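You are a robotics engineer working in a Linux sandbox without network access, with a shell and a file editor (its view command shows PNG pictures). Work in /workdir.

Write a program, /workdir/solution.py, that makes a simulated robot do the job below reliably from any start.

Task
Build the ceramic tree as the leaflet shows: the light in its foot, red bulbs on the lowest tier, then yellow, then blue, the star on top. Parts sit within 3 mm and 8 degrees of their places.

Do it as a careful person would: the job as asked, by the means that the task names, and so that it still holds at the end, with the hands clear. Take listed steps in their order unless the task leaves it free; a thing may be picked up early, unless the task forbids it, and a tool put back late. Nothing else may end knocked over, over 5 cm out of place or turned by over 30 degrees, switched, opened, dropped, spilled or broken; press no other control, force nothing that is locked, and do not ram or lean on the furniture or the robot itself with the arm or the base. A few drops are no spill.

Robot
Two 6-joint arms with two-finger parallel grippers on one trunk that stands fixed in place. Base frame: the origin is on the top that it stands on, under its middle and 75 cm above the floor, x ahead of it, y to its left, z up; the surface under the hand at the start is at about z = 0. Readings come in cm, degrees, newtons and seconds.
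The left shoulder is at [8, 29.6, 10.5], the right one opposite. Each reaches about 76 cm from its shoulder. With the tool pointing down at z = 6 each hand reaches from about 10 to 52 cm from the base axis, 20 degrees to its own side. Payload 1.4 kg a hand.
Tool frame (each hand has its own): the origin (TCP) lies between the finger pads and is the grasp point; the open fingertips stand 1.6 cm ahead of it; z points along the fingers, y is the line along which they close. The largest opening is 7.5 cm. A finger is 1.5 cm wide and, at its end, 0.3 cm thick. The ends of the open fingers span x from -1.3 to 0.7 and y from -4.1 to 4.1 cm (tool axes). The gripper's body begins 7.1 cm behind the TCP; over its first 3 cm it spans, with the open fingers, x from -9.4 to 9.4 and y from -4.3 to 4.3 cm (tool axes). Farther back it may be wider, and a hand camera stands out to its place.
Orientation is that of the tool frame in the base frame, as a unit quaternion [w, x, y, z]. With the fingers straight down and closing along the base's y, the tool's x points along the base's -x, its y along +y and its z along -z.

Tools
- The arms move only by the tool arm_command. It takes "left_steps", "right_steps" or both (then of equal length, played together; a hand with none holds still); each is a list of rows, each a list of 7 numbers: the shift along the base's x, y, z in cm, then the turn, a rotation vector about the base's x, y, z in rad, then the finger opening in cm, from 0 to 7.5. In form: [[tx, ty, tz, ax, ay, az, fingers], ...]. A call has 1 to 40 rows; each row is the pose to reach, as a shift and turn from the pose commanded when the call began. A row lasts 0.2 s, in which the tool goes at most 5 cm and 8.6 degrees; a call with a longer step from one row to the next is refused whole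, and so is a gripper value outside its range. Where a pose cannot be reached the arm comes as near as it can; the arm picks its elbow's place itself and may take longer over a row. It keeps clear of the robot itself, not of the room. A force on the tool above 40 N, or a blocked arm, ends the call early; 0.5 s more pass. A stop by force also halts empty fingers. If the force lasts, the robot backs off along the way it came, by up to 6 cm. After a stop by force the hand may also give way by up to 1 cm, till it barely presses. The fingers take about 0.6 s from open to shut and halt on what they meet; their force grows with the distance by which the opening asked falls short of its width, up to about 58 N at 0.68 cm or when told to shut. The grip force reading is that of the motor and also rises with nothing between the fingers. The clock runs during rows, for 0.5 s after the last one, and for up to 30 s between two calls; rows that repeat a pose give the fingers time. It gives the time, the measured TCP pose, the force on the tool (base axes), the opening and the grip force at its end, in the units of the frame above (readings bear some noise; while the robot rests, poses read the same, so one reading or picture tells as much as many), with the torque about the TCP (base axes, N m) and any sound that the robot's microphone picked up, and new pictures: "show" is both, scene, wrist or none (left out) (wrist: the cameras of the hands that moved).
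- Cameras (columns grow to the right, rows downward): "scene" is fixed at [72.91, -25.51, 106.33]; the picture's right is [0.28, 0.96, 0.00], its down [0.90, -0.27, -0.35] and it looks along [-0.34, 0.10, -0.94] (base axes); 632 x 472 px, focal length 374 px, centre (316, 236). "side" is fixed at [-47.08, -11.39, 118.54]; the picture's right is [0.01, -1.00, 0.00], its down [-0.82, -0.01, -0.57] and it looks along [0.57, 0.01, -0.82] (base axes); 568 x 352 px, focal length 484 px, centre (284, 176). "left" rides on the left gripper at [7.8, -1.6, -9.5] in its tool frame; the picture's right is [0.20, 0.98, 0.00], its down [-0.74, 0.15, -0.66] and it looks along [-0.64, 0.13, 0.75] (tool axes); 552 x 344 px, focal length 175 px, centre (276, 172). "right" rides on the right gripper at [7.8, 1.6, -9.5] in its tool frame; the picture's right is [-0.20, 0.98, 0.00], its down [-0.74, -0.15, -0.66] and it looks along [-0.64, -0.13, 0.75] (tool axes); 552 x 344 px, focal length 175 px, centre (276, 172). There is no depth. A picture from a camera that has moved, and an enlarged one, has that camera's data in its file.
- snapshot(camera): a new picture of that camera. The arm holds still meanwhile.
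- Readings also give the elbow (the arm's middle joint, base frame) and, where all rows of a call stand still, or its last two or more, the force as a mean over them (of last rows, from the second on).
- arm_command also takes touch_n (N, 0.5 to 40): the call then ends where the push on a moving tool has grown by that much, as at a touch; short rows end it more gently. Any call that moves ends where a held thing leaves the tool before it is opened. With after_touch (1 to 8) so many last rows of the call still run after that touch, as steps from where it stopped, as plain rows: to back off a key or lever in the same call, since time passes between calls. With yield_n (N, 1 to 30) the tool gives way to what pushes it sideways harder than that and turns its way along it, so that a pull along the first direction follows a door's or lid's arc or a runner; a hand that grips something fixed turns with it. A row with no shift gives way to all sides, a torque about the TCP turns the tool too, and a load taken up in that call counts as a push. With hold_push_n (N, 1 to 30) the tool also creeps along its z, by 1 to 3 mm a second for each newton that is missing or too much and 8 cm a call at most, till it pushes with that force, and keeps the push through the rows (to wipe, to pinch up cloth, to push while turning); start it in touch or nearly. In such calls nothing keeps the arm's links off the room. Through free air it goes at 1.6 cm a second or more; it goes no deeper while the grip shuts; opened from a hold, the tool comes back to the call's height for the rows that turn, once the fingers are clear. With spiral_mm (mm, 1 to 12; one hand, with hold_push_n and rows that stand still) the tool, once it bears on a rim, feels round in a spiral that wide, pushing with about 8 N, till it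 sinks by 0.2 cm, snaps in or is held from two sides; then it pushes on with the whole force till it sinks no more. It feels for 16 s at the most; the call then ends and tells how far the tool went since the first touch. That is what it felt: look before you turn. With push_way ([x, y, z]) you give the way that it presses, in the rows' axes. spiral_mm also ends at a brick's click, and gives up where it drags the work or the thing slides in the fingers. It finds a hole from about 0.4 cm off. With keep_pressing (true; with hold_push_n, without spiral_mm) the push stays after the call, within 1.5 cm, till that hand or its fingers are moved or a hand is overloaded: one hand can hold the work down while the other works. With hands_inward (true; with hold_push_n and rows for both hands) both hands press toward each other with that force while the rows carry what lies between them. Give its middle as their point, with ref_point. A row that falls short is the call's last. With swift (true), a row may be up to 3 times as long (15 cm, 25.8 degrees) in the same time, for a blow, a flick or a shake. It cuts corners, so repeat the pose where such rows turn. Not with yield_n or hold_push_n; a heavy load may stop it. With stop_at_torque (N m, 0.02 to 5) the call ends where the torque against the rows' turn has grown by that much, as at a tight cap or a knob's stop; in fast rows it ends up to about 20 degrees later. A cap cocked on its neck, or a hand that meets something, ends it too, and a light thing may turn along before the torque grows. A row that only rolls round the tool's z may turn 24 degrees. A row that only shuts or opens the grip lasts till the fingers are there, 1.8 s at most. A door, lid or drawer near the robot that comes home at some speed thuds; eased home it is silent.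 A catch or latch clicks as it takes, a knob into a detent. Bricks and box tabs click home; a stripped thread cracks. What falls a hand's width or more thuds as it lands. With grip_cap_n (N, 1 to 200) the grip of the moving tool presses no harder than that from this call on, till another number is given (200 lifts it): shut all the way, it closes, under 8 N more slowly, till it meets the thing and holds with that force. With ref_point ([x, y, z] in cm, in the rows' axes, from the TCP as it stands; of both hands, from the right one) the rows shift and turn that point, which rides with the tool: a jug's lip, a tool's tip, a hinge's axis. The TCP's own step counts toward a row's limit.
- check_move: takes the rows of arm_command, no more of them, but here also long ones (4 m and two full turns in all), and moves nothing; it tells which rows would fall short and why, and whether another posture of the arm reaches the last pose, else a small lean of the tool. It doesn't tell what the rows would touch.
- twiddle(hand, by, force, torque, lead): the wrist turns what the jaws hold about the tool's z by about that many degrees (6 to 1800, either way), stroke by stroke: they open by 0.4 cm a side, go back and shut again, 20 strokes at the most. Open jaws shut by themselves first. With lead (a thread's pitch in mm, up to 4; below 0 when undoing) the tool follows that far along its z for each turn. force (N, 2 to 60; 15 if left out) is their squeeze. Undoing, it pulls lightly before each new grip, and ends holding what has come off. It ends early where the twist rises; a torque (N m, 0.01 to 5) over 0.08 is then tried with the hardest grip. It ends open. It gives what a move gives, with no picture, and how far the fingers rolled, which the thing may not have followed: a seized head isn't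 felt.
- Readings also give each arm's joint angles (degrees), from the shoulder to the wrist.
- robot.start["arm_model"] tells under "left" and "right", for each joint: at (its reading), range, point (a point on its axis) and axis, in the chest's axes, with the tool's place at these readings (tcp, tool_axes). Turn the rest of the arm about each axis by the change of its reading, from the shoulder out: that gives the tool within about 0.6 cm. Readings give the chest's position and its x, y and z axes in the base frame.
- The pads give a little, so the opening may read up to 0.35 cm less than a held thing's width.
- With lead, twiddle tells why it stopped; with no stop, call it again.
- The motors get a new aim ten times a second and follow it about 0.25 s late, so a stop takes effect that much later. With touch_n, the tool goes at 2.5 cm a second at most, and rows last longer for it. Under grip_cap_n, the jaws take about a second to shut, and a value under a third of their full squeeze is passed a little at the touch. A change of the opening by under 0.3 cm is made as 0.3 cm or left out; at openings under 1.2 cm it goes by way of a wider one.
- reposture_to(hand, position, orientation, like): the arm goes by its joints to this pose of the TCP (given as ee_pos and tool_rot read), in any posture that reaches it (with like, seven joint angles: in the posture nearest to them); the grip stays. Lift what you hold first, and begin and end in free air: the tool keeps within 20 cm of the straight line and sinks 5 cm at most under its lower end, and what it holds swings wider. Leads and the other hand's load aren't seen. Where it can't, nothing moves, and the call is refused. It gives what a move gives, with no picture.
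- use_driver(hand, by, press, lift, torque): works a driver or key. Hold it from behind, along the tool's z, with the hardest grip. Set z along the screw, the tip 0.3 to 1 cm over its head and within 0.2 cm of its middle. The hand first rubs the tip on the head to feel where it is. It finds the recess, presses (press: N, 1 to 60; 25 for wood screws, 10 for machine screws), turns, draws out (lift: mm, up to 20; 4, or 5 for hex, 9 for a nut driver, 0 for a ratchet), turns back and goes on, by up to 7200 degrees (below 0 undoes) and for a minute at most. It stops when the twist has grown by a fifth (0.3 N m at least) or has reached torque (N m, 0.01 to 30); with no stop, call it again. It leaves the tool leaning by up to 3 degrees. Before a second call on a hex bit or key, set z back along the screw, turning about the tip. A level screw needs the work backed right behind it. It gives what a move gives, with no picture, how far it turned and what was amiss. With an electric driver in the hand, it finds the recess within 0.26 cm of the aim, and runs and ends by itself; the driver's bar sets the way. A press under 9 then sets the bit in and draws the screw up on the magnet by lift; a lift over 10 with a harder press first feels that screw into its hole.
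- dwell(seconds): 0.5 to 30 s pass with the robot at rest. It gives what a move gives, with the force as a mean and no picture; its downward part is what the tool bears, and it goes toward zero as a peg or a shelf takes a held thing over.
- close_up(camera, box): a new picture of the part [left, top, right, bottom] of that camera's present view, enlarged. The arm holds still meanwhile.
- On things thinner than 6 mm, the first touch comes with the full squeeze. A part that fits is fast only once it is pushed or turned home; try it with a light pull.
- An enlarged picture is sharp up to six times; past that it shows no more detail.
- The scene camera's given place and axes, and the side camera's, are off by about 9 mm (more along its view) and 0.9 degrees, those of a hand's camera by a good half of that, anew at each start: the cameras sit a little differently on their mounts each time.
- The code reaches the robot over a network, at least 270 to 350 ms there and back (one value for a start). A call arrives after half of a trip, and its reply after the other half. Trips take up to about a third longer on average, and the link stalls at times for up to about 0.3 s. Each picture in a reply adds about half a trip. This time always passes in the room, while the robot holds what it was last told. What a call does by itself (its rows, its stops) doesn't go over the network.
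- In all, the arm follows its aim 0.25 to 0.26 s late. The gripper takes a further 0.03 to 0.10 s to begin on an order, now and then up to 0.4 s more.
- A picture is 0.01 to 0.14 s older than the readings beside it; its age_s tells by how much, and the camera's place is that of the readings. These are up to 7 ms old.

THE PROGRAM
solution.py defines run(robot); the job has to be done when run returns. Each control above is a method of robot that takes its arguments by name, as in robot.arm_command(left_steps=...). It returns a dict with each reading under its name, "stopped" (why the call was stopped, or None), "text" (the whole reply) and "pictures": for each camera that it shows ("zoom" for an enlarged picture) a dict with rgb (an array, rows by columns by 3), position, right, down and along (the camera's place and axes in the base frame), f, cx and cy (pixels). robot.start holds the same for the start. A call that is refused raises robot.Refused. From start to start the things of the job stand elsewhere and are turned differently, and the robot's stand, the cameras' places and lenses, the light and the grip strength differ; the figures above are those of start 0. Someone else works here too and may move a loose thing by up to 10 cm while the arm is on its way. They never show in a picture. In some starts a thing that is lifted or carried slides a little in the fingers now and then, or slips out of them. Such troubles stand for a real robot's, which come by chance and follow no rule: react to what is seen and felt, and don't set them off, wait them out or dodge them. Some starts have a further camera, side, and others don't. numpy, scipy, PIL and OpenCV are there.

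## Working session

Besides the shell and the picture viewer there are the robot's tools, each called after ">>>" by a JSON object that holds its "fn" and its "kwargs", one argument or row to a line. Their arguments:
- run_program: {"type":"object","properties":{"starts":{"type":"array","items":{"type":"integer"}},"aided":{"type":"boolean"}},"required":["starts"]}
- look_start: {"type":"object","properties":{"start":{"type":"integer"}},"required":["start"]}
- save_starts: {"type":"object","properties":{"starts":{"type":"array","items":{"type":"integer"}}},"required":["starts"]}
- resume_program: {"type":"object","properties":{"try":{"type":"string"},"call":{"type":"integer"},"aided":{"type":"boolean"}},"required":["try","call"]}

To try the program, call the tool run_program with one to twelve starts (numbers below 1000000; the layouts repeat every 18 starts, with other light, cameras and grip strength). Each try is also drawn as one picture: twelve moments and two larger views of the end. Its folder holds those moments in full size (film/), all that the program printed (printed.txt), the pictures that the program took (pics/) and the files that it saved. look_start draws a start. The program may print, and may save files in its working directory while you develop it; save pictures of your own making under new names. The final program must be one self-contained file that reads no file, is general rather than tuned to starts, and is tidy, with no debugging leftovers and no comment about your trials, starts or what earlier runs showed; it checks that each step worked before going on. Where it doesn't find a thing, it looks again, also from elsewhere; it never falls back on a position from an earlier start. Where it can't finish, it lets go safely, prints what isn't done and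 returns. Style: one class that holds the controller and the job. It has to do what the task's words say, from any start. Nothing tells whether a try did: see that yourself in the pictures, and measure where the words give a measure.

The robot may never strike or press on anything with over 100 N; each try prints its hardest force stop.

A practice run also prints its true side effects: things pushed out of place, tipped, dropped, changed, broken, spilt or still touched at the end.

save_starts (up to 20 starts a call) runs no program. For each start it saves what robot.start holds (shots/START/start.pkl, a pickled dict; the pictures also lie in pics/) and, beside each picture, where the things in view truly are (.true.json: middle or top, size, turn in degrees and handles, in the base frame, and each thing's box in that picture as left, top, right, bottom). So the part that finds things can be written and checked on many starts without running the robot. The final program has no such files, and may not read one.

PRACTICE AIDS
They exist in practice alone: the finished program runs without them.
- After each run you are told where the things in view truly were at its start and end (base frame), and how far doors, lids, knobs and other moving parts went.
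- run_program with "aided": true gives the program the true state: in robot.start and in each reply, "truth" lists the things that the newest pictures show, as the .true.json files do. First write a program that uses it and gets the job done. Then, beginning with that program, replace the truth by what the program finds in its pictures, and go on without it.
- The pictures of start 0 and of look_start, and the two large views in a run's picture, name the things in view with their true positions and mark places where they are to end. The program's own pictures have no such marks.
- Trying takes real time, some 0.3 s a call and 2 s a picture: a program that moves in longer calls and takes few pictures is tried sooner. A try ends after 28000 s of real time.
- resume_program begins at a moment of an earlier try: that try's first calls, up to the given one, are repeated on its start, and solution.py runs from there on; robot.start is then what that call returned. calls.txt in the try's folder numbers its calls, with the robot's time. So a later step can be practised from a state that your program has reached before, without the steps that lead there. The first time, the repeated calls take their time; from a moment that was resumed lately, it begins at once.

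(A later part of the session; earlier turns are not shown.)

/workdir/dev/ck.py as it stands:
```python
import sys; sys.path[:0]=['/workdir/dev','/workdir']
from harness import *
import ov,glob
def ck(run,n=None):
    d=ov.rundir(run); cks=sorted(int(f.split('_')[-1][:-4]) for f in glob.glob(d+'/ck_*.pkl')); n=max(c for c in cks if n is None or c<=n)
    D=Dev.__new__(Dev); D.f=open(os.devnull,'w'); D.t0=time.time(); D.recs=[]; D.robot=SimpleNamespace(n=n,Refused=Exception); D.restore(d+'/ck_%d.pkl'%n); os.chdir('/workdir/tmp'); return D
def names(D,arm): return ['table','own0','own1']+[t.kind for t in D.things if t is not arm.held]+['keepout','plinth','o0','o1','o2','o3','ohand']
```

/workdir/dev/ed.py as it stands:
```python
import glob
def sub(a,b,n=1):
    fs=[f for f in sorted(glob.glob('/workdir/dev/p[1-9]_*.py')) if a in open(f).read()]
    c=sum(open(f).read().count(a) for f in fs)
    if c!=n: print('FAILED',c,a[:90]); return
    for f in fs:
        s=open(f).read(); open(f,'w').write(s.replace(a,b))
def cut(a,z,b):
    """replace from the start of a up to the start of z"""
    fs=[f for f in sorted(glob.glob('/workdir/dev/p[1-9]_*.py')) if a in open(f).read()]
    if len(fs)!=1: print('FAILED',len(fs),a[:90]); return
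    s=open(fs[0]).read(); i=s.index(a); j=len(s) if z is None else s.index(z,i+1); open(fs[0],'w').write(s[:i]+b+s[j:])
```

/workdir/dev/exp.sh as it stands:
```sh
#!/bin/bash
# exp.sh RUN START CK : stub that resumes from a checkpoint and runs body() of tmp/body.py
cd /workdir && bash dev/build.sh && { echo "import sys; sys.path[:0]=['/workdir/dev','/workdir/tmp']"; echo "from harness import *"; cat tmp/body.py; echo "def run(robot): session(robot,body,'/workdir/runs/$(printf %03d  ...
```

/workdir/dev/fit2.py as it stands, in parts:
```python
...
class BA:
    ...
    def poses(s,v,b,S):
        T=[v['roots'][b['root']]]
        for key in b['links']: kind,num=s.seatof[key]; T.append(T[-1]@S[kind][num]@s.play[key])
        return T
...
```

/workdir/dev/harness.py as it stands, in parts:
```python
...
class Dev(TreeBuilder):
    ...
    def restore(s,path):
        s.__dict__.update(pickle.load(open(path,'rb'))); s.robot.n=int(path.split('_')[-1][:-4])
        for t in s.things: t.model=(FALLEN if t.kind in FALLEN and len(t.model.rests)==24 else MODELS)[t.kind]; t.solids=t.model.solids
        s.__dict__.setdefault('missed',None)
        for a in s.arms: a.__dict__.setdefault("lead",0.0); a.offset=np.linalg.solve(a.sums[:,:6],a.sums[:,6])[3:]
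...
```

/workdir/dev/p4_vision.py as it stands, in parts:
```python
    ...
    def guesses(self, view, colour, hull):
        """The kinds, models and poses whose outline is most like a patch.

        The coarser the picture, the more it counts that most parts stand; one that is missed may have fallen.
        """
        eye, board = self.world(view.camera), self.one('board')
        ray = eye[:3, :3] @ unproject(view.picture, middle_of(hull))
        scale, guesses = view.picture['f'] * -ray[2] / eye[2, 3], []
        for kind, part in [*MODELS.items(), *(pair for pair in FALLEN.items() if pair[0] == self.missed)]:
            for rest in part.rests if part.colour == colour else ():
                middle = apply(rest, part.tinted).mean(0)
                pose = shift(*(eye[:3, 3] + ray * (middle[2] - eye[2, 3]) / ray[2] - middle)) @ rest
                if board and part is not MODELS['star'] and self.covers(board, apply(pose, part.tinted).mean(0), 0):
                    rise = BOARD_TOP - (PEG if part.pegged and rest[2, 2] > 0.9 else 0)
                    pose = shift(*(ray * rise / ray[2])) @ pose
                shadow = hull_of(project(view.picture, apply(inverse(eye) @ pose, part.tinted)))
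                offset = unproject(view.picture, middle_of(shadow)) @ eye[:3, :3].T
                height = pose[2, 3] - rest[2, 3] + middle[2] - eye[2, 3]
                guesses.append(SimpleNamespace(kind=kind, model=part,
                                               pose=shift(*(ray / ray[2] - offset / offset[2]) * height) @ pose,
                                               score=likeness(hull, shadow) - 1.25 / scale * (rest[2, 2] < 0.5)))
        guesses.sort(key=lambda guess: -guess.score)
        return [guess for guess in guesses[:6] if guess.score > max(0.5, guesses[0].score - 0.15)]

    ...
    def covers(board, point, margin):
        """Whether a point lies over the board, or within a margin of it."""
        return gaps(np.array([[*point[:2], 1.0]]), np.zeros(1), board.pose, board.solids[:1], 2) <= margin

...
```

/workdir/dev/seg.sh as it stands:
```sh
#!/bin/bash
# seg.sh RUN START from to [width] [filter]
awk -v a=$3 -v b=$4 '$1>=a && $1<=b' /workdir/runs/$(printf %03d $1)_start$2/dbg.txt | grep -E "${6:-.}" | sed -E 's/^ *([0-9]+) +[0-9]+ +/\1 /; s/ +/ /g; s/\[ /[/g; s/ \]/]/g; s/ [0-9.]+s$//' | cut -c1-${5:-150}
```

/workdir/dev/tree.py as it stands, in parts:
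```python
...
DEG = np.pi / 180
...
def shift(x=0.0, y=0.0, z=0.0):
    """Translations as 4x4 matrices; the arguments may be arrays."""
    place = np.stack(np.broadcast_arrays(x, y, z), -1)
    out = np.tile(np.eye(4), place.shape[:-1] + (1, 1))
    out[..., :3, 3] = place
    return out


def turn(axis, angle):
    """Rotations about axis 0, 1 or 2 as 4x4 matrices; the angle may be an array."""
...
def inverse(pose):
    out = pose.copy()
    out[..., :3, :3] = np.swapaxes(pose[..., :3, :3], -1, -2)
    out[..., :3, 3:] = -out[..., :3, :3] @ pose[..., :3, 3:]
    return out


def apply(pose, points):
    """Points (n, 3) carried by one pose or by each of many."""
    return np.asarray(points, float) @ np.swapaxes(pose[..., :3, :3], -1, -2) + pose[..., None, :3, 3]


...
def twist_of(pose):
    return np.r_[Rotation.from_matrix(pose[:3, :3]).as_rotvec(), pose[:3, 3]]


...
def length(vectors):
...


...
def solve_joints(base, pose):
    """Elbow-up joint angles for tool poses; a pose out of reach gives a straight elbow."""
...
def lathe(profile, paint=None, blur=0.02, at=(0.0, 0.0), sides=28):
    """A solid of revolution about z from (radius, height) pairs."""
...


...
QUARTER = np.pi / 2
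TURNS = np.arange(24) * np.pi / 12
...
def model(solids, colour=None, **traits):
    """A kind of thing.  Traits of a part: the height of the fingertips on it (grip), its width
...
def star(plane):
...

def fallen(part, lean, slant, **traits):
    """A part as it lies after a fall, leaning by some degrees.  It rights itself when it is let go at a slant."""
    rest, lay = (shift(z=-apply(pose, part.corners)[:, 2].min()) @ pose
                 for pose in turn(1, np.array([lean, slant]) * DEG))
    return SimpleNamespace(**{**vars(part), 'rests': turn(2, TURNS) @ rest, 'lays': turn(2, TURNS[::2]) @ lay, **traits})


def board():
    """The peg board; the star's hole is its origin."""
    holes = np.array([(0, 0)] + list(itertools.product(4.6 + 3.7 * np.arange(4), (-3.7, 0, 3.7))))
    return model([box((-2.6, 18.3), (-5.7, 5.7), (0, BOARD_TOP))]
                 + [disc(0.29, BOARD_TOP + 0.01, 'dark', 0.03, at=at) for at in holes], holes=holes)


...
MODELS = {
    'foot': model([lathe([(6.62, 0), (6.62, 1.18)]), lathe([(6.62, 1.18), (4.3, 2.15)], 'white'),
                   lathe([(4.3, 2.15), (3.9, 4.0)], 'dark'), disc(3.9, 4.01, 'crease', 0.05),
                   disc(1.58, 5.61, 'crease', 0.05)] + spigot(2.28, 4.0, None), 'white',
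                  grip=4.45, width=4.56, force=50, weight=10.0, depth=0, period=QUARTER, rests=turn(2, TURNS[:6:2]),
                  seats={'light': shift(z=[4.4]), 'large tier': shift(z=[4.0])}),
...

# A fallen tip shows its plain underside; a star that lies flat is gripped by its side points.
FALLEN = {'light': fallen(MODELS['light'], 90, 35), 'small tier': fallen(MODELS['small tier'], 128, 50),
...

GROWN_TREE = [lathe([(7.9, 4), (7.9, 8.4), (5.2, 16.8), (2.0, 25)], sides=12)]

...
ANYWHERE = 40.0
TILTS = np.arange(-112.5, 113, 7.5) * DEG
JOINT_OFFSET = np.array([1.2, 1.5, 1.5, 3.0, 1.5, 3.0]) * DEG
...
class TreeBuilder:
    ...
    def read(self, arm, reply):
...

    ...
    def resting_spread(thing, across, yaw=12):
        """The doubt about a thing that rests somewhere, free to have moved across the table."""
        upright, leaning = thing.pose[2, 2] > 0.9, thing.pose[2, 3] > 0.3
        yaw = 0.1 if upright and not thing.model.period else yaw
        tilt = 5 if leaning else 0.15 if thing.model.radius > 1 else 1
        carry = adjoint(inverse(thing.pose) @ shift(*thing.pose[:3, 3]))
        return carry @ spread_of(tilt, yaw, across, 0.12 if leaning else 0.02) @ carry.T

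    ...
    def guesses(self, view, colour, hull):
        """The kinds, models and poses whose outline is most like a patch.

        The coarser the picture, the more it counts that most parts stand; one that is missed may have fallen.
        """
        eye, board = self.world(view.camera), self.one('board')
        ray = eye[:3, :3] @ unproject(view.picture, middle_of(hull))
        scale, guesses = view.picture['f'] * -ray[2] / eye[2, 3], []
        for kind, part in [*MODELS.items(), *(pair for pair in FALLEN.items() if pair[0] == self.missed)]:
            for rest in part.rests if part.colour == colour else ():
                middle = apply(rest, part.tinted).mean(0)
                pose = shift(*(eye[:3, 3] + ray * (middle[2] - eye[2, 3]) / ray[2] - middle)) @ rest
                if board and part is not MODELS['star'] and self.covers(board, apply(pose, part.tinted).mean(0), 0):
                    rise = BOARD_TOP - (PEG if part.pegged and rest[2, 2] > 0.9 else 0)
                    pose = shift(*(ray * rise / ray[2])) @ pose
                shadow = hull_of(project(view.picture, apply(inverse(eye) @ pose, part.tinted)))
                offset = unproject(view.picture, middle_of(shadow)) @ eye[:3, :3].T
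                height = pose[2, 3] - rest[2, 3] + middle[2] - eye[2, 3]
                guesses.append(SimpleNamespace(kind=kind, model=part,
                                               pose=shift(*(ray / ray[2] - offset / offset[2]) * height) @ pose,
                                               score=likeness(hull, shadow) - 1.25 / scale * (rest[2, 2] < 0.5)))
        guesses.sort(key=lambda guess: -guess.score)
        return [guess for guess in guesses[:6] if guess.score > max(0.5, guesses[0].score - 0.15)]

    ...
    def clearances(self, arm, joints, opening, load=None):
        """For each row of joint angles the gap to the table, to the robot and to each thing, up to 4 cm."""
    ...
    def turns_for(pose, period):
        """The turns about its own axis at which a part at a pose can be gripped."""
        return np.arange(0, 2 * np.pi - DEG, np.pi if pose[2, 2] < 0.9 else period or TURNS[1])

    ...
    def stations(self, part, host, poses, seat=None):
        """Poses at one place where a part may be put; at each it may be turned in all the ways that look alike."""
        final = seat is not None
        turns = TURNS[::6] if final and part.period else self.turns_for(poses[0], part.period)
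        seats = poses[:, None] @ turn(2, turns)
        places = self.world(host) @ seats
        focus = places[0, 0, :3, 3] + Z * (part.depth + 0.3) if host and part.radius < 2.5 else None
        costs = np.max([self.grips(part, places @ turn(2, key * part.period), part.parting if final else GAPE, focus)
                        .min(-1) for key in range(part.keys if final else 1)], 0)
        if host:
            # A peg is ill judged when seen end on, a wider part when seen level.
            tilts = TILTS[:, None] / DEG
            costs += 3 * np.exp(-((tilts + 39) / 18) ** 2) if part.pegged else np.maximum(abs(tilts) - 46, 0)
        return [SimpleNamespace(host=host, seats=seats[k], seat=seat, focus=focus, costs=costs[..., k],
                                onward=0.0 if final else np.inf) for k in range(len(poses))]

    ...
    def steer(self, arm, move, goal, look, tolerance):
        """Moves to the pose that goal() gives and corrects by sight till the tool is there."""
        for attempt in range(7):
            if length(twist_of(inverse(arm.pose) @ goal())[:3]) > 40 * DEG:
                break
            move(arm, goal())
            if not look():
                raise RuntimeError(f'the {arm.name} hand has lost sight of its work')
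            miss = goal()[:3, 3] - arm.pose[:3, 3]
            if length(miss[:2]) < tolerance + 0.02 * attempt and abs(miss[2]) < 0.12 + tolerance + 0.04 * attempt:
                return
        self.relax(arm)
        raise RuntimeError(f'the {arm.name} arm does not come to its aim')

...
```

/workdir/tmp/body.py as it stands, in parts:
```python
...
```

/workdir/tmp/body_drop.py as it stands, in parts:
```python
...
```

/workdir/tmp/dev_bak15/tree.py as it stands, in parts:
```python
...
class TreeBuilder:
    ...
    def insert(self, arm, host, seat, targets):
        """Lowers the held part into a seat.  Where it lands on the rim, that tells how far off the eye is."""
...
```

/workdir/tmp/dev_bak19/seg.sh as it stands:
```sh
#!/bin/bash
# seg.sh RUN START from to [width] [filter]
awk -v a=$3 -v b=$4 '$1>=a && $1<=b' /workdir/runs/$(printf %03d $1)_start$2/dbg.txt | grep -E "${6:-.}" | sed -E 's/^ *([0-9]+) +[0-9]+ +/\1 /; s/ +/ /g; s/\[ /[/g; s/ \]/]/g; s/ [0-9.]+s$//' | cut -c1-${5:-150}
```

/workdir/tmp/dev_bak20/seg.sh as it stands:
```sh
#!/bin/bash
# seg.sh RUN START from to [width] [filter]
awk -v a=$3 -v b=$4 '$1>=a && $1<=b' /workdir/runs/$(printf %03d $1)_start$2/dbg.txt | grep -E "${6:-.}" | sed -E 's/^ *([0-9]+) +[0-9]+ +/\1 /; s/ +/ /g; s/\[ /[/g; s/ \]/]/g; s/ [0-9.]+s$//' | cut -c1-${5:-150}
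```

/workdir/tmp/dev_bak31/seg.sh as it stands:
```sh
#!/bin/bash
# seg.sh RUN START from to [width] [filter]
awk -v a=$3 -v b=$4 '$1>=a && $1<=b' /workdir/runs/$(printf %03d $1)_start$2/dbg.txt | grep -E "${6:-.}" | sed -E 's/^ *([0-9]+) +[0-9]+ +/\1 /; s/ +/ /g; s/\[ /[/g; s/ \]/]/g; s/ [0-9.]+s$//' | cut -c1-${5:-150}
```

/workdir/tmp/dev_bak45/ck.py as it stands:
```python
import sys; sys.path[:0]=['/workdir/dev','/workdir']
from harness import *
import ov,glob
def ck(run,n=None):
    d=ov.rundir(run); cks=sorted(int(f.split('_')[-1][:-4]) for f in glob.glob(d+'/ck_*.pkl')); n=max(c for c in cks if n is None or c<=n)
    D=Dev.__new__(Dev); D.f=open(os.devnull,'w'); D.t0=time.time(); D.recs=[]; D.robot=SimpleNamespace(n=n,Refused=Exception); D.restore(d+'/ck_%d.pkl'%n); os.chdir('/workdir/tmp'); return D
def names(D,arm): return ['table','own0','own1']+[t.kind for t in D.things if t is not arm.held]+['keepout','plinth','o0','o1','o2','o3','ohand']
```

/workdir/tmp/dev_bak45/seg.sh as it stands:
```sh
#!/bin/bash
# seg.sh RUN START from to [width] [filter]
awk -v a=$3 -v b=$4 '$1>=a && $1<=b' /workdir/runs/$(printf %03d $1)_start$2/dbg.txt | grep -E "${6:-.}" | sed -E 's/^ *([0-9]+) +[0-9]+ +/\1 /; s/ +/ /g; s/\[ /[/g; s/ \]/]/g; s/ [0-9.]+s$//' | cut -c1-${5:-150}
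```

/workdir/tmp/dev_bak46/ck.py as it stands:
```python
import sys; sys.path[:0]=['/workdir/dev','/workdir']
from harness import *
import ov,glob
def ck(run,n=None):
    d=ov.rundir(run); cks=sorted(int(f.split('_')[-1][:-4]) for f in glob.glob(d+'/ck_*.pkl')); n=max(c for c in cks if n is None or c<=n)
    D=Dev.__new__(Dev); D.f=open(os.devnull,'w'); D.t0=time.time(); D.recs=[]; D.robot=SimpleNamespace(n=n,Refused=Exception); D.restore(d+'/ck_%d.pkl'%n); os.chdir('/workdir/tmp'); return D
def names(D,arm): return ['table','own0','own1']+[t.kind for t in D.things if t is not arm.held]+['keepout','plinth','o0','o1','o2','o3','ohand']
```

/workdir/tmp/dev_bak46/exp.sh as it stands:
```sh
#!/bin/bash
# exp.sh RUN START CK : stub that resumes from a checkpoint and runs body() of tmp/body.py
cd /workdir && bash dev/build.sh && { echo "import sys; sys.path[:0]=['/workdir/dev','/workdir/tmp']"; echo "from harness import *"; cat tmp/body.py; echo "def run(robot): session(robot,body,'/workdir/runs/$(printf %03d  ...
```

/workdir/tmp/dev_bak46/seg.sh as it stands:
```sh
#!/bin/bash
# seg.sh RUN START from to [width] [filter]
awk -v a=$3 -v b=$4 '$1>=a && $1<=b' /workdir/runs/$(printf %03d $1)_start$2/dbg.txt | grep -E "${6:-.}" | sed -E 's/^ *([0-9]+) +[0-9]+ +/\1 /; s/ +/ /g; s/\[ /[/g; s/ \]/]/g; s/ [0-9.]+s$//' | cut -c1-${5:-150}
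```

```bash
cd /workdir; bash dev/seg.sh 55 127 0 999 150 "PLAN|MISHAP|grip|star|REL|release|DROP|EXC|Error" | head -60
```

```text
471 PLAN star [17.6 -2.6 0.7] right tilt 38 cost 4.3 -> tip 0 [32. -28. 20.1]
473 pic right f174 star:0.93/0 red:1.00/0 board:0.95/1
475 pic right f699 star:0.91/3 board:0.88/1
477 pic right f668 star:0.94/1 board:0.85/0
479 pic right f675 star:0.97/1 board:0.88/0
480 grip -> 0.78 37.1
482 pic right f675 star:0.96/1
484 DROP star [39.46 -43.73 5.69] [0.16 -0.07 0.99]
485 release -> 7.47 [0.09 0.1 -0.05]
485 SEARCH star
486 pic right f174 yellow:1.00/1 star:0.89/1 0.1s +star[42.3 -44.8 0.7]
486 PLAN star [42.3 -44.8 0.7] right tilt 30 cost 5.6 -> tip 0 [32. -28. 20.1]
488 pic right f174 star:0.84/2
490 pic right f699 !star:0.61/10 star:0.70/3
492 pic right f699 !star:0.35/5 star:0.65/2
494 pic right f699 !star:0.54/8 star:0.64/1
496 pic right f699 !star:0.54/11 !star:0.40/2
496 MISHAP advance RuntimeError the right hand has lost sight of its work
497 PLAN star [42.9 -44.7 0.6] right tilt -7 cost 14.7 -> board None [17.5 -2.6 0.7]
497 MISHAP advance RuntimeError the right arm has no free route
498 PLAN star [42.9 -44.7 0.6] right tilt -7 cost 18.1 -> board None [17.5 -2.6 0.7]
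500 pic right f174 !star:0.47/6 !star:0.57/4
501 pic right f699 !star:0.26/8 !star:0.59/5
502 pic right f174 !star:0.54/0
502 MISHAP advance RuntimeError the star is not where it was
502 SEARCH star
503 pic right f174 !star:0.46/0
521 pic right f174 !medium:0.00/0 !small:0.22/0 !tip:0.27/1 !red:0.20/0 !blue:0.00/0 !blue:0.00/0 !yellow:0.00/0 star:0.89/1 0.3s +star[42.7 -44.8 0.7
521 PLAN star [42.7 -44.8 0.7] right tilt 30 cost 5.2 -> tip 0 [32. -28. 20.1]
523 pic right f174 star:0.84/3 !blue:0.00/0 0.1s -blue[45.6 -37.4 0.]
525 pic right f699 star:0.66/6
527 pic right f699 !star:0.47/5 star:0.74/0
529 pic right f699 !star:0.31/9 !star:0.61/9
529 MISHAP advance RuntimeError the right hand has lost sight of its work
530 PLAN star [42.6 -44.8 0.7] right tilt 7 cost 14.5 -> board None [17.5 -2.6 0.8]
532 pic right f174 !star:0.62/1 !star:0.60/1
533 pic right f699 !star:0.42/2 star:0.62/3
535 pic right f699 !star:0.51/2 !star:0.55/0
535 MISHAP advance RuntimeError the right hand has lost sight of its work
536 PLAN star [43.5 -45.1 0.7] right tilt 30 cost 9.5 -> tip 0 [32. -28. 20.1]
538 pic right f174 star:0.68/2
540 pic right f699 !star:0.46/8 star:0.64/5
542 pic right f699 !star:0.42/10 !star:0.59/4
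542 MISHAP advance RuntimeError the right hand has lost sight of its work
543 PLAN star [42.6 -45. 0.7] right tilt -7 cost 16.5 -> board None [17.5 -2.6 0.8]
545 pic right f174 star:0.62/5
547 pic right f699 !star:0.44/6 !star:0.61/1
547 MISHAP advance RuntimeError the right hand has lost sight of its work
548 PLAN star [42.8 -45.1 0.7] right tilt -7 cost 17.8 -> board None [17.5 -2.6 0.8]
550 pic right f174 !star:0.61/2 star:0.74/1
552 pic right f699 !star:0.37/2 star:0.62/1
554 pic right f699 !star:0.24/8 !star:0.48/2
554 MISHAP advance RuntimeError the right hand has lost sight of its work
555 PLAN star [43.2 -45.3 0.7] right tilt -7 cost 18.8 -> board None [17.5 -2.6 0.8]
557 pic right f174 star:0.81/0
559 pic right f699 !star:0.38/3 !star:0.53/2
559 MISHAP advance RuntimeError the right hand has lost sight of its work
560 PLAN star [43.2 -45.3 0.7] right tilt -7 cost 25.7 -> board None [17.5 -2.6 0.8]
562 pic right f174 star:0.80/0
564 pic right f699 !star:0.31/1 !star:0.61/2
```

```bash
cd /workdir; export OMP_NUM_THREADS=1; python3 dev/ov.py 55:127 2 600 -486 -490 490 -494 >/dev/null
```

```text
(no output)
```

View /workdir/tmp/m.png

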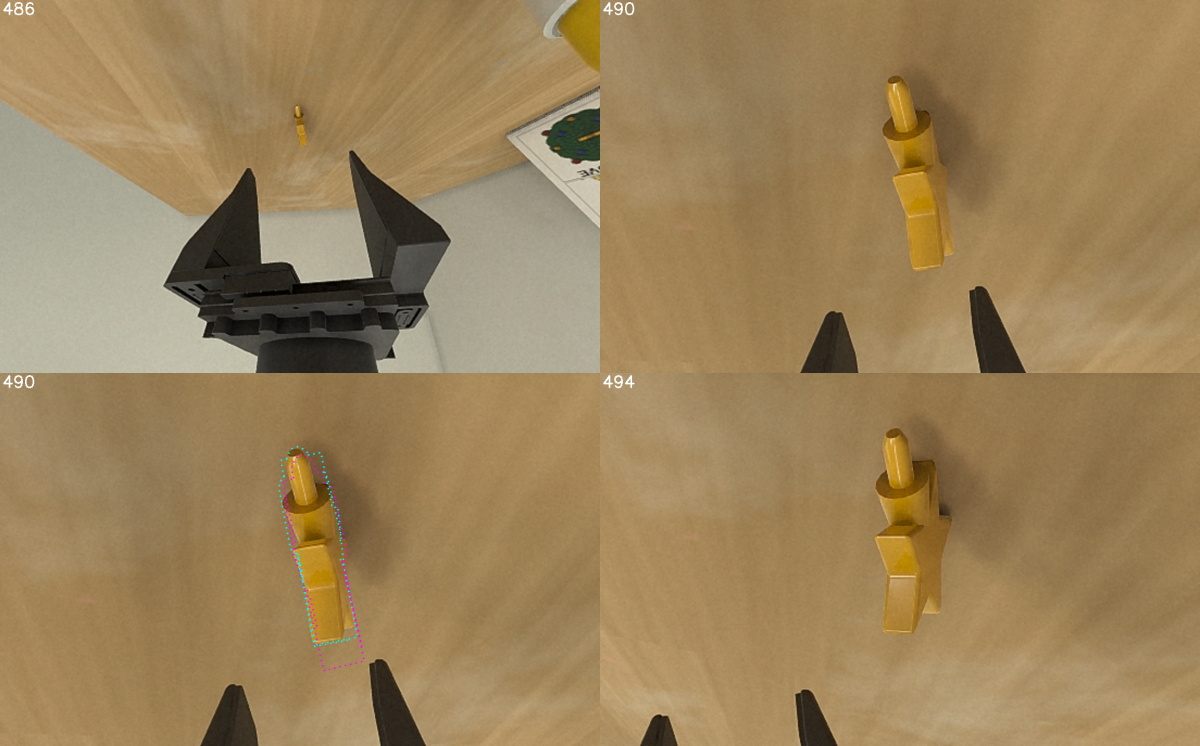

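```bash
cd /workdir/dev; python3 - <<'E'
from ed import *
cut('def fallen(part','def board():','''def fallen(part, leans, slant, **traits):
    """A part as it lies after a fall, leaning by some degrees; it is laid down at a slant from which it gets up."""
    rests, lays = ([turn(2, TURNS[::step]) @ shift(z=-apply(pose, part.corners)[:, 2].min()) @ pose
                    for pose in turn(1, np.array(angles) * DEG)] for angles, step in ((leans, 1), ([slant], 2)))
    return SimpleNamespace(**{**vars(part), 'rests': np.concatenate(rests), 'lays': lays[0], **traits})


''')
cut('# A fallen tip shows','GROWN_TREE =','''# A fallen tip shows its plain underside; a star stands on two points, or lies flat and is gripped by two.
FALLEN = [('light', fallen(MODELS['light'], [90], 35)), ('small tier', fallen(MODELS['small tier'], [128], 50)),
          ('tip', fallen(MODELS['tip'], [115], 47, solids=[lathe([(2.87, 0), (2.95, 0.5), (1.1, 3.47)], 'green', 0.1),
                                                           lathe([(0.875, 3.4), (0.875, 5.1)], 'green', 0.05)])),
          ('star', fallen(MODELS['star'], [72, 144], 72)),
          ('star', fallen(star(turn(2, QUARTER)), [90], 90, width=3.7, grip=3.1))]

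''')
sub("for pair in FALLEN.items() if","for pair in FALLEN if")
E
python3 - <<'E'
import re
s=open('/workdir/dev/harness.py').read()
s=s.replace("for t in s.things: t.model=(FALLEN if t.kind in FALLEN and len(t.model.rests)==24 else MODELS)[t.kind]; t.solids=t.model.solids",
"for t in s.things: t.model=next((m for k,m in FALLEN if k==t.kind and len(m.rests)==len(t.model.rests)),MODELS[t.kind]); t.solids=t.model.solids")
open('/workdir/dev/harness.py','w').write(s)
E
cd ..; grep -n "def turn" -A12 dev/p1_geom.py; bash dev/exp.sh 46 127 471; python3 -c "
import sys; sys.path.insert(0,'dev')
from tree import *
for k,m in FALLEN: print(k,m.rests.shape,m.lays.shape,m.rests[0,2].round(2),m.rests[-1,2].round(2))"
```

```text
29:def turn(axis, angle):
30-    """Rotations about axis 0, 1 or 2 as 4x4 matrices; the angle may be an array."""
31-    a, b = (axis + 1) % 3, (axis + 2) % 3
32-    out = np.tile(np.eye(4), np.shape(angle) + (1, 1))
33-    out[..., a, a] = out[..., b, b] = np.cos(angle)
34-    out[..., b, a] = np.sin(angle)
35-    out[..., a, b] = -np.sin(angle)
36-    return out
37-
38-
39-def inverse(pose):
40-    out = pose.copy()
41-    out[..., :3, :3] = np.swapaxes(pose[..., :3, :3], -1, -2)
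light (24, 4, 4) (12, 4, 4) [-1.   0.   0.   1.5] [-1.   0.   0.   1.5]
small tier (24, 4, 4) (12, 4, 4) [-0.79  0.   -0.62  4.19] [-0.79  0.   -0.62  4.19]
tip (24, 4, 4) (12, 4, 4) [-0.91  0.   -0.42  2.96] [-0.91  0.   -0.42  2.96]
star (48, 4, 4) (12, 4, 4) [-0.95  0.    0.31  0.64] [-0.59  0.   -0.81  4.04]
star (24, 4, 4) (12, 4, 4) [-1.    0.    0.    0.51] [-1.    0.    0.    0.51]
```

```bash
cd /workdir/dev; python3 - <<'E'
from ed import *
sub("""                if board and part is not MODELS['star'] and self.covers(board, apply(pose, part.tinted).mean(0), 0):
""","""                boarded = board and self.covers(board, apply(pose, part.tinted).mean(0), 0)
                if part is MODELS['star'] and board and not boarded:
                    continue
                if part is not MODELS['star'] and boarded:
""")
E
cd ..; bash dev/exp.sh 46 127 471; grep -n "boarded" -B3 -A4 dev/p4_vision.py | head -30
```

```text
211-            for rest in part.rests if part.colour == colour else ():
212-                middle = apply(rest, part.tinted).mean(0)
213-                pose = shift(*(eye[:3, 3] + ray * (middle[2] - eye[2, 3]) / ray[2] - middle)) @ rest
214:                boarded = board and self.covers(board, apply(pose, part.tinted).mean(0), 0)
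215:                if part is MODELS['star'] and board and not boarded:
216-                    continue
217:                if part is not MODELS['star'] and boarded:
218-                    rise = BOARD_TOP - (PEG if part.pegged and rest[2, 2] > 0.9 else 0)
219-                    pose = shift(*(ray * rise / ray[2])) @ pose
220-                shadow = hull_of(project(view.picture, apply(inverse(eye) @ pose, part.tinted)))
221-                offset = unproject(view.picture, middle_of(shadow)) @ eye[:3, :3].T
```

>>> {"fn": "resume_program", "kwargs": {
  "try": "046_start127",
  "call": 471
}}

```text
start 127: the program ran to its end; ended at 798 s after 44 calls; force stops 0; side effects: none; picture: runs/056_start127/film.png
truly, at the start (base frame, cm): tree foot middle [28.4, -29.5, 2.8], turned 132.0 degrees; battery light middle [45.4, -35.7, 1.3], turned 43.0 degrees; large tree tier middle [51.4, -51.1, 3.0], turned 2.0 degrees; red peg bulb middle [24.7, 8.3, 1.9], turned 66.0 degrees; red peg bulb middle [43.2, -24.8, 1.9], turned -149.0 degrees; red peg bulb middle [8.4, 14.5, 1.9], turned -133.0 degrees; red peg bulb middle [39.3, -37.5, 1.9], turned 141.0 degrees; medium tree tier middle [58.5, -26.2, 2.8], turned -38.0 degrees; yellow peg bulb middle [51.4, -15.9, 1.9], turned 48.0 degrees; yellow peg bulb middle [33.2, 14.8, 1.9], turned 170.0 degrees; yellow peg bulb middle [9.7, -3.8, 1.9], turned -39.0 degrees; yellow peg bulb middle [30.7, 4.8, 1.9], turned 46.0 degrees; small tree tier middle [17.7, -22.2, 2.6], turned -46.0 degrees; blue peg bulb middle [38.3, -8.8, 1.9], turned 144.0 degrees; blue peg bulb middle [49.2, -9.1, 1.9], turned 18.0 degrees; blue peg bulb middle [42.6, -5.6, 1.9], turned 80.0 degrees
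truly, at the end (base frame, cm): tree foot middle [32.7, -27.5, 2.8], turned 121.0 degrees; large tree tier middle [32.6, -27.6, 7.0], turned 31.0 degrees; red peg bulb middle [25.7, -25.8, 6.6], turned -7.0 degrees; red peg bulb middle [34.4, -20.6, 6.6], turned -105.0 degrees; red peg bulb middle [30.9, -34.5, 6.6], turned 166.0 degrees; red peg bulb middle [39.5, -29.3, 6.6], turned 118.0 degrees; medium tree tier middle [32.6, -27.5, 11.2], turned 31.0 degrees; yellow peg bulb middle [27.6, -30.4, 11.0], turned 49.0 degrees; yellow peg bulb middle [29.6, -22.6, 11.0], turned 109.0 degrees; yellow peg bulb middle [37.5, -24.6, 11.0], turned 31.0 degrees; small tree tier middle [32.6, -27.5, 15.0], turned 31.0 degrees; blue peg bulb middle [36.9, -28.6, 15.0], turned 114.0 degrees; blue peg bulb middle [33.7, -23.2, 15.0], turned 78.0 degrees; blue peg bulb middle [28.3, -26.4, 15.0], turned 36.0 degrees; blue peg bulb middle [31.5, -31.8, 15.0], turned -59.0 degrees; tree tip middle [32.6, -27.5, 18.6], turned -59.0 degrees
```

```bash
cd /workdir; bash dev/seg.sh 56 127 483 999 130 "PLAN|MISHAP|grip|star|REL|release|DROP|EXC|Error" | head -40
```

```text
484 DROP star [39.54 -43.75 5.95] [0.16 -0.06 0.99]
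485 release -> 7.47 [0.04 0.1 0.]
485 SEARCH star
486 pic right f174 yellow:1.00/1 star:0.93/0 0.1s +star[41.1 -42.2 0.5]
486 PLAN star [41.1 -42.2 0.5] right tilt 90 cost 11.3 -> tip 0 [32. -28. 20.1]
488 pic right f174 star:0.79/0 red:1.00/2
490 pic right f683 star:0.96/2
492 pic right f691 star:0.97/3
494 pic right f643 star:0.95/18
496 pic right f652 star:0.95/0
498 pic right f661 star:0.96/1
499 grip -> 3.69 16.1
501 pic right f665 star:0.96/4
503 pic right f219 tip:1.00/2 star:1.00/0
505 pic right f518 tip:0.78/1 star:0.99/0
507 pic right f513 tip:0.82/1 star:0.99/0
509 pic right f508 tip:0.83/1 star:0.98/0
511 pic right f521 tip:0.84/0 star:0.99/0
511 REL aligned [0.09 0.01 1.37] tilt [-0.13 0.17] yaw 0.4 sd [0.07 0.03 0.04] host [31.93 -28.01 16.03] ht 0.2
512 REL down [-0.04 0.04 -0.03] tilt [-0.2 0.55] yaw 0.3 sd [0.07 0.05 0.1] host [31.93 -28.01 16.03] ht 0.2
513 release -> 5.3 [-0.29 -0.06 -0.36]
515 pic right f447 star:0.98/1 tip:0.71/4
515 REL released [0.01 0.01 -0.07] tilt [-0.13 0.2] yaw 0.7 sd [0.11 0.04 0.05] host [31.93 -28.01 16.02] ht 0.2
```

```bash
cd /workdir; bash dev/seg.sh 55 127 496 523 170 | grep -v "pic scene\|pic side" | head -40
```

```text
496 pic right f699 !star:0.54/11 !star:0.40/2
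496 MISHAP advance RuntimeError the right hand has lost sight of its work
497 slide [-0. 0. 4.] miss [2.32 1.95 -1.94] F [-0. -2. -2.] w 2.42
497 PLAN star [42.9 -44.7 0.6] right tilt -7 cost 14.7 -> board None [17.5 -2.6 0.7]
497 MISHAP advance RuntimeError the right arm has no free route
498 slide [-0. 0. 4.] miss [0.61 0.89 -0.66] F [-1. 0. -0.] w 2.42
498 PLAN star [42.9 -44.7 0.6] right tilt -7 cost 18.1 -> board None [17.5 -2.6 0.7]
499 route right [44.4 -40.4 10.] [-14. 35. 64. 80. 12. 39.] miss [1.47 3.04 -0.28]
500 pic right f174 !star:0.47/6 !star:0.57/4
501 pic right f699 !star:0.26/8 !star:0.59/5
502 pic right f174 !star:0.54/0
502 MISHAP advance RuntimeError the star is not where it was
502 SEARCH star
503 pic right f174 !star:0.46/0
504 route right [25.7 -46.4 40.4] [-39. -24. 74. 66. 0. 2.] miss [0.24 0.44 0.02]
520 route right [37.5 -39.5 15.2] [-16. 11. 86. 72. -0. -1.] miss [-0.2 -0.1 0.12]
521 pic right f174 !medium:0.00/0 !small:0.22/0 !tip:0.27/1 !red:0.20/0 !blue:0.00/0 !blue:0.00/0 !yellow:0.00/0 star:0.89/1 0.3s +star[42.7 -44.8 0.7]
521 PLAN star [42.7 -44.8 0.7] right tilt 30 cost 5.2 -> tip 0 [32. -28. 20.1]
522 route right [42.6 -44.4 10.4] [-20. 10. 101. 41. 5. 3.] miss [0.08 0.16 -0.42]
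523 pic right f174 star:0.84/3 !blue:0.00/0 0.1s -blue[45.6 -37.4 0.]
```

```bash
cd /workdir; bash dev/seg.sh 55 127 483 497 170 | grep -v "pic " | head -40; export OMP_NUM_THREADS=1; cat > tmp/t1.py <<'E'
import sys; sys.path.insert(0,'/workdir/dev')
from ck import *
for n in (486,497,498):
    D=ck('55:127',n); arm=D.arms[1]
    c=D.clearances(arm,arm.joints[None],arm.width)[:,0]
    print(n,arm.pose[:3,3],(arm.joints/DEG).round(),[(k,float(round(x,2))) for k,x in zip(names(D,arm),c) if x<2.5])
E
python3 tmp/t1.py; ls runs/055_start127/film
```

```text
484 route right [39.7 -43.8 9.7] [-22. 3. 110. 38. 1. 0.] miss [-0.31 0.21 -0.29]
484 DROP star [39.46 -43.73 5.69] [0.16 -0.07 0.99]
485 release -> 7.47 [0.09 0.1 -0.05]
485 SEARCH star
486 PLAN star [42.3 -44.8 0.7] right tilt 30 cost 5.6 -> tip 0 [32. -28. 20.1]
487 route right [42.1 -44.2 10.6] [-20. 6. 105. 38. 5. 5.] miss [0.06 0.24 -0.16]
489 slide [0.11 -0.13 -3.26] miss [0.03 -0.05 0.08] F [-2. 1. -0.] w 2.42
491 slide [-0.1 0.51 -0.31] miss [-0.05 0.06 -0.07] F [1. -0. 0.] w 2.42
493 slide [0.57 0.26 -0.06] miss [-1.63 -1.39 1.03] F [-6. -7. 5.] w 2.42
495 slide [1.6 1.85 -1.14] miss [-1.37 -1.85 1.44] F [-4. -12. 19.] w 2.42
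496 MISHAP advance RuntimeError the right hand has lost sight of its work
497 slide [-0. 0. 4.] miss [2.32 1.95 -1.94] F [-0. -2. -2.] w 2.42
497 PLAN star [42.9 -44.7 0.6] right tilt -7 cost 14.7 -> board None [17.5 -2.6 0.7]
497 MISHAP advance RuntimeError the right arm has no free route
486 [ 39.76 -43.8    9.63] [-22.   3. 110.  38.   1.   0.] []
497 [ 43.53 -42.95  10.45] [ -7.   6. 111.  28.  36.  24.] [('large tier', 0.58), ('medium tier', -2.09), ('small tier', -1.09), ('blue bulb', 0.52), ('tip', 2.12), ('yellow bulb', 0.68)]
498 [ 44.14 -42.05  13.79] [ -6.   5. 104.  36.  34.  26.] [('medium tier', 0.17), ('small tier', -1.42), ('blue bulb', -0.66), ('tip', -1.06)]
00_0s.png
01_40s.png
02_80s.png
03_102s.png
04_144s.png
05_205s.png
06_288s.png
07_400s.png
08_554s.png
09_647s.png
10_758s.png
11_861s.png
```

```bash
cd /workdir/dev; python3 - <<'E'
from ed import *
sub('''        """Moves to the pose that goal() gives and corrects by sight till the tool is there."""
        for attempt in range(7):
            if length(twist_of(inverse(arm.pose) @ goal())[:3]) > 40 * DEG:
                break
''','''        """Moves to the pose that goal() gives, if that is near and free, and corrects by sight till it is there."""
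        for attempt in range(7):
            room = self.clearances(arm, solve_joints(arm.base, goal()[None]), arm.width).min()
            if room < -0.7 or length(twist_of(inverse(arm.pose) @ goal())[:3]) > 40 * DEG:
                break
''')
E
cd ..; (echo "HEIGHT,TILT,ROLL=9,60,70"; cat tmp/body_drop.py) > tmp/body.py; bash dev/exp.sh 46 127 57; grep -n "room < -0.7" dev/tree.py
```

```text
1663:            if room < -0.7 or length(twist_of(inverse(arm.pose) @ goal())[:3]) > 40 * DEG:
```

>>> {"fn": "resume_program", "kwargs": {
  "try": "046_start127",
  "call": 57
}}

```text
start 127: the program ran to its end; ended at 165 s after 53 calls; force stops 0; side effects: none; picture: runs/057_start127/film.png
truly, at the start (base frame, cm): tree foot middle [28.4, -29.5, 2.8], turned 132.0 degrees; battery light middle [45.4, -35.7, 1.3], turned 43.0 degrees; large tree tier middle [51.4, -51.1, 3.0], turned 2.0 degrees; red peg bulb middle [24.7, 8.3, 1.9], turned 66.0 degrees; red peg bulb middle [43.2, -24.8, 1.9], turned -149.0 degrees; red peg bulb middle [8.4, 14.5, 1.9], turned -133.0 degrees; red peg bulb middle [39.3, -37.5, 1.9], turned 141.0 degrees; medium tree tier middle [58.5, -26.2, 2.8], turned -38.0 degrees; yellow peg bulb middle [51.4, -15.9, 1.9], turned 48.0 degrees; yellow peg bulb middle [33.2, 14.8, 1.9], turned 170.0 degrees; yellow peg bulb middle [9.7, -3.8, 1.9], turned -39.0 degrees; yellow peg bulb middle [30.7, 4.8, 1.9], turned 46.0 degrees; small tree tier middle [17.7, -22.2, 2.6], turned -46.0 degrees; blue peg bulb middle [38.3, -8.8, 1.9], turned 144.0 degrees; blue peg bulb middle [49.2, -9.1, 1.9], turned 18.0 degrees; blue peg bulb middle [42.6, -5.6, 1.9], turned 80.0 degrees
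truly, at the end (base frame, cm): tree foot middle [32.7, -27.5, 2.8], turned 121.0 degrees; battery light middle [36.8, -36.6, 1.3], turned -44.0 degrees; large tree tier middle [51.4, -51.1, 3.0], turned 2.0 degrees; red peg bulb middle [24.7, 8.3, 1.9], turned 66.0 degrees; red peg bulb middle [43.2, -24.8, 1.9], turned -149.0 degrees; red peg bulb middle [8.4, 14.5, 1.9], turned -133.0 degrees; red peg bulb middle [39.3, -37.5, 1.9], turned 141.0 degrees; medium tree tier middle [58.5, -26.2, 2.8], turned -38.0 degrees; yellow peg bulb middle [51.4, -15.9, 1.9], turned 48.0 degrees; yellow peg bulb middle [33.2, 14.8, 1.9], turned 170.0 degrees; yellow peg bulb middle [9.7, -3.8, 1.9], turned -39.0 degrees; yellow peg bulb middle [30.7, 4.8, 1.9], turned 46.0 degrees; small tree tier middle [17.7, -22.2, 2.6], turned -46.0 degrees; blue peg bulb middle [38.3, -8.8, 1.9], turned 144.0 degrees; blue peg bulb middle [49.2, -9.1, 1.9], turned 18.0 degrees; blue peg bulb middle [42.6, -5.6, 1.9], turned 80.0 degrees
```

```bash
cd /workdir; bash dev/seg.sh 57 127 66 999 130 "PLAN|MISHAP|grip|light|REL|release|DROP|EXC|Error" | head -40
```

```text
66 grip -> 2.85 21.4
68 pic right f699 light:0.95/0 medium:0.86/0
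69 DROP light [33.17 -42.29 7.65] [-0.55 -0.61 0.57]
70 release -> 7.47 [-0.06 0.1 -0.05]
70 SEARCH light
71 pic right f174 large:0.67/1 foot:1.00/1 !medium:0.58/0 red:1.00/0 !red:0.53/0 light:0.91/0 0.2s +light[34.8 -37.2 1.5]
71 PLAN light [34.8 -37.2 1.5] right tilt 82 cost 13.8 -> table None [32. -44. 0.9]
73 pic right f174 !light:0.35/1 !light:0.35/0 large:0.91/0 foot:0.99/4 !medium:0.56/0 yellow:0.87/0 red:0.92/0 red:1.00/0 blue:0.9
74 pic right f699 !light:0.26/4 !light:0.42/4 foot:0.96/0 red:0.95/0
75 pic right f174 large:0.91/0 foot:0.99/0 !medium:0.61/0 yellow:0.93/0 red:0.92/0 red:1.00/0 blue:0.94/0 blue:1.00/0 !light:0.43/
75 MISHAP advance RuntimeError the light is not where it was
75 SEARCH light
76 pic right f174 large:0.91/0 foot:0.99/0 !medium:0.61/0 yellow:0.93/0 red:0.92/0 red:1.00/0 blue:1.00/0 blue:1.00/0 !light:0.46/
78 pic scene f912 large:0.91/0 foot:0.98/0 medium:0.90/0 small:0.89/0 yellow:1.00/0 red:1.00/0 red:0.92/0 blue:0.85/0 blue:0.83/0 
78 PLAN light [36.2 -37.4 0.] right tilt 7 cost 3.4 -> foot 0 [32. -28. 4.4]
80 pic right f174 !light:0.53/1 !light:0.53/1 large:0.77/0 foot:0.93/0 medium:0.80/1 red:1.00/0
81 pic right f699 !light:0.39/2 !light:0.38/2 red:0.97/1
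82 pic right f174 large:0.77/0 foot:0.93/0 medium:0.80/0 red:1.00/0 !red:0.62/0 !light:0.55/1
82 MISHAP advance RuntimeError the light is not where it was
82 SEARCH light
83 pic right f174 large:0.77/0 foot:0.93/0 medium:0.82/0 red:1.00/0 !red:0.62/0 !light:0.55/1
85 pic scene f912 large:0.91/0 foot:0.98/0 medium:0.89/0 small:0.89/0 yellow:1.00/0 red:1.00/0 red:0.92/0 blue:0.85/0 blue:0.83/0 
85 PLAN light [36.2 -37.4 0.] right tilt 7 cost 3.4 -> foot 0 [32. -28. 4.4]
87 pic right f174 !light:0.50/1 !light:0.55/1 large:0.81/0 foot:0.95/0 medium:0.81/0 red:1.00/0
88 pic right f699 !light:0.39/3 !light:0.40/2 red:1.00/0
89 pic right f174 large:0.78/0 foot:0.95/0 medium:0.82/0 red:1.00/0 !red:0.62/0 !light:0.50/1
89 MISHAP advance RuntimeError the light is not where it was
89 SEARCH light
90 pic right f174 large:0.72/0 foot:0.95/0 medium:0.80/0 red:1.00/0 !red:0.62/0 !light:0.47/1
92 pic scene f912 large:0.91/0 foot:0.98/0 medium:0.88/0 small:0.89/0 yellow:1.00/0 red:1.00/0 red:0.92/0 blue:0.85/0 blue:0.83/0 
92 PLAN light [36.2 -37.4 0.] right tilt 7 cost 3.4 -> foot 0 [32. -28. 4.4]
94 pic right f174 !light:0.52/1 !light:0.55/1 large:0.83/0 foot:0.92/0 medium:0.82/1 yellow:1.00/1 red:1.00/0
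95 pic right f699 !light:0.36/4 !light:0.39/4 red:0.97/0
96 pic right f174 large:0.84/0 foot:0.92/0 medium:0.81/0 yellow:1.00/0 red:1.00/0 !red:0.62/0 !light:0.55/1
96 MISHAP advance RuntimeError the light is not where it was
96 SEARCH light
97 pic right f174 large:0.86/0 foot:0.92/0 medium:0.82/0 yellow:1.00/0 red:1.00/0 !red:0.62/0 !light:0.55/1
99 pic scene f912 large:0.91/0 foot:0.98/0 medium:0.88/0 small:0.89/0 yellow:1.00/0 red:0.92/0 red:0.92/0 blue:0.85/0 blue:0.83/0 
99 PLAN light [36.2 -37.4 0.] right tilt 7 cost 3.4 -> foot 0 [32. -28. 4.4]
101 pic right f174 !light:0.52/1 !light:0.55/1 large:0.81/0 foot:0.95/0 medium:0.82/0 yellow:1.00/1 red:1.00/0
```

```bash
cd /workdir; export OMP_NUM_THREADS=1; python3 dev/ov.py 57:127 2 500 -71 -74 -81 81 >/dev/null
```

```text
(no output)
```

View /workdir/tmp/m.png

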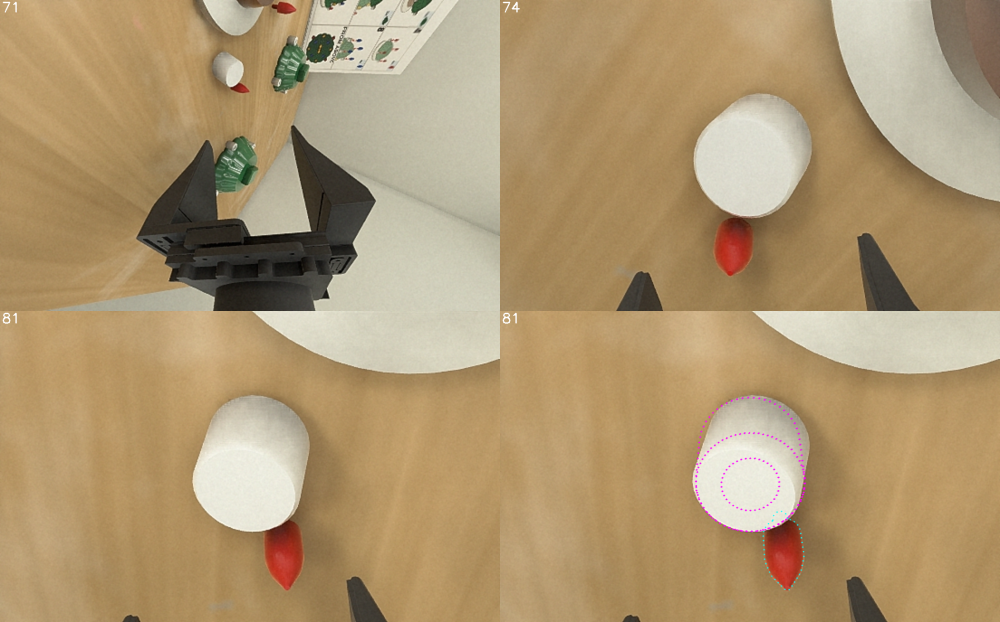

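```bash
cd /workdir/dev; python3 - <<'E'
from ed import *
cut('def fallen(part','def board():','''def fallen(part, leans, slants, **traits):
    """A part as it lies after a fall, leaning by some degrees; laid down at a small slant, it gets up by itself."""
    rests, lays = (np.concatenate([turn(2, turns) @ shift(z=-apply(pose, part.corners)[:, 2].min()) @ pose
                                   for pose in turn(1, np.array(angles) * DEG)])
                   for angles, turns in ((leans, TURNS), (slants, TURNS[::2])))
    return SimpleNamespace(**{**vars(part), 'rests': rests, 'lays': lays, **traits})


''')
cut('# A fallen tip shows','GROWN_TREE =','''# A fallen tip shows its plain underside; a star stands on two points, or lies flat and is gripped by two.
FALLEN = [('light', fallen(MODELS['light'], [90, 180], [35, 90])),
          ('small tier', fallen(MODELS['small tier'], [128], [50])),
          ('tip', fallen(MODELS['tip'], [115], [47], solids=[lathe([(2.87, 0), (2.95, 0.5), (1.1, 3.47)], 'green', 0.1),
                                                             lathe([(0.875, 3.4), (0.875, 5.1)], 'green', 0.05)])),
          ('star', fallen(MODELS['star'], [72, 144], [72])),
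          ('star', fallen(star(turn(2, QUARTER)), [90], [90], width=3.7, grip=3.1))]

''')
sub('TILTS = np.arange(-112.5, 113, 7.5) * DEG','TILTS = np.arange(-135, 136, 7.5) * DEG')
sub("np.pi if pose[2, 2] < 0.9 else period or TURNS[1])","np.pi if abs(pose[2, 2]) < 0.9 else period or TURNS[1])")
sub("upright, leaning = thing.pose[2, 2] > 0.9, thing.pose[2, 3] > 0.3","upright, leaning = abs(thing.pose[2, 2]) > 0.9, thing.pose[2, 3] > 0.3")
sub("""        turns = TURNS[::6] if final and part.period else self.turns_for(poses[0], part.period)
""","""        turns = TURNS[::6] if final and part.period else self.turns_for(poses[0], part.period)
""")
E
cd ..; bash dev/exp.sh 46 127 57; grep -n "FALLEN = " -A6 dev/tree.py | awk '{print length($0)}'
```

```text
70
72
124
119
64
88
4
```

>>> {"fn": "resume_program", "kwargs": {
  "try": "046_start127",
  "call": 57
}}

```text
start 127: the program ran to its end; ended at 269 s after 114 calls; force stops 0; side effects: none; picture: runs/058_start127/film.png
truly, at the start (base frame, cm): tree foot middle [28.4, -29.5, 2.8], turned 132.0 degrees; battery light middle [45.4, -35.7, 1.3], turned 43.0 degrees; large tree tier middle [51.4, -51.1, 3.0], turned 2.0 degrees; red peg bulb middle [24.7, 8.3, 1.9], turned 66.0 degrees; red peg bulb middle [43.2, -24.8, 1.9], turned -149.0 degrees; red peg bulb middle [8.4, 14.5, 1.9], turned -133.0 degrees; red peg bulb middle [39.3, -37.5, 1.9], turned 141.0 degrees; medium tree tier middle [58.5, -26.2, 2.8], turned -38.0 degrees; yellow peg bulb middle [51.4, -15.9, 1.9], turned 48.0 degrees; yellow peg bulb middle [33.2, 14.8, 1.9], turned 170.0 degrees; yellow peg bulb middle [9.7, -3.8, 1.9], turned -39.0 degrees; yellow peg bulb middle [30.7, 4.8, 1.9], turned 46.0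 degrees; small tree tier middle [17.7, -22.2, 2.6], turned -46.0 degrees; blue peg bulb middle [38.3, -8.8, 1.9], turned 144.0 degrees; blue peg bulb middle [49.2, -9.1, 1.9], turned 18.0 degrees; blue peg bulb middle [42.6, -5.6, 1.9], turned 80.0 degrees
truly, at the end (base frame, cm): tree foot middle [32.7, -27.5, 2.8], turned 121.0 degrees; battery light middle [32.7, -27.6, 5.7], turned -88.0 degrees; large tree tier middle [51.4, -51.1, 3.0], turned 2.0 degrees; red peg bulb middle [24.7, 8.3, 1.9], turned 66.0 degrees; red peg bulb middle [43.2, -24.8, 1.9], turned -149.0 degrees; red peg bulb middle [8.4, 14.5, 1.9], turned -133.0 degrees; red peg bulb middle [42.6, -39.3, 0.6], turned 60.0 degrees; medium tree tier middle [58.5, -26.2, 2.8], turned -38.0 degrees; yellow peg bulb middle [51.4, -15.9, 1.9], turned 48.0 degrees; yellow peg bulb middle [33.2, 14.8, 1.9], turned 170.0 degrees; yellow peg bulb middle [9.7, -3.8, 1.9], turned -39.0 degrees; yellow peg bulb middle [30.7, 4.8, 1.9], turned 46.0 degrees; small tree tier middle [17.7, -22.2, 2.6], turned -46.0 degrees; blue peg bulb middle [38.3, -8.8, 1.9], turned 144.0 degrees; blue peg bulb middle [49.2, -9.1, 1.9], turned 18.0 degrees; blue peg bulb middle [42.6, -5.6, 1.9], turned 80.0 degrees
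```

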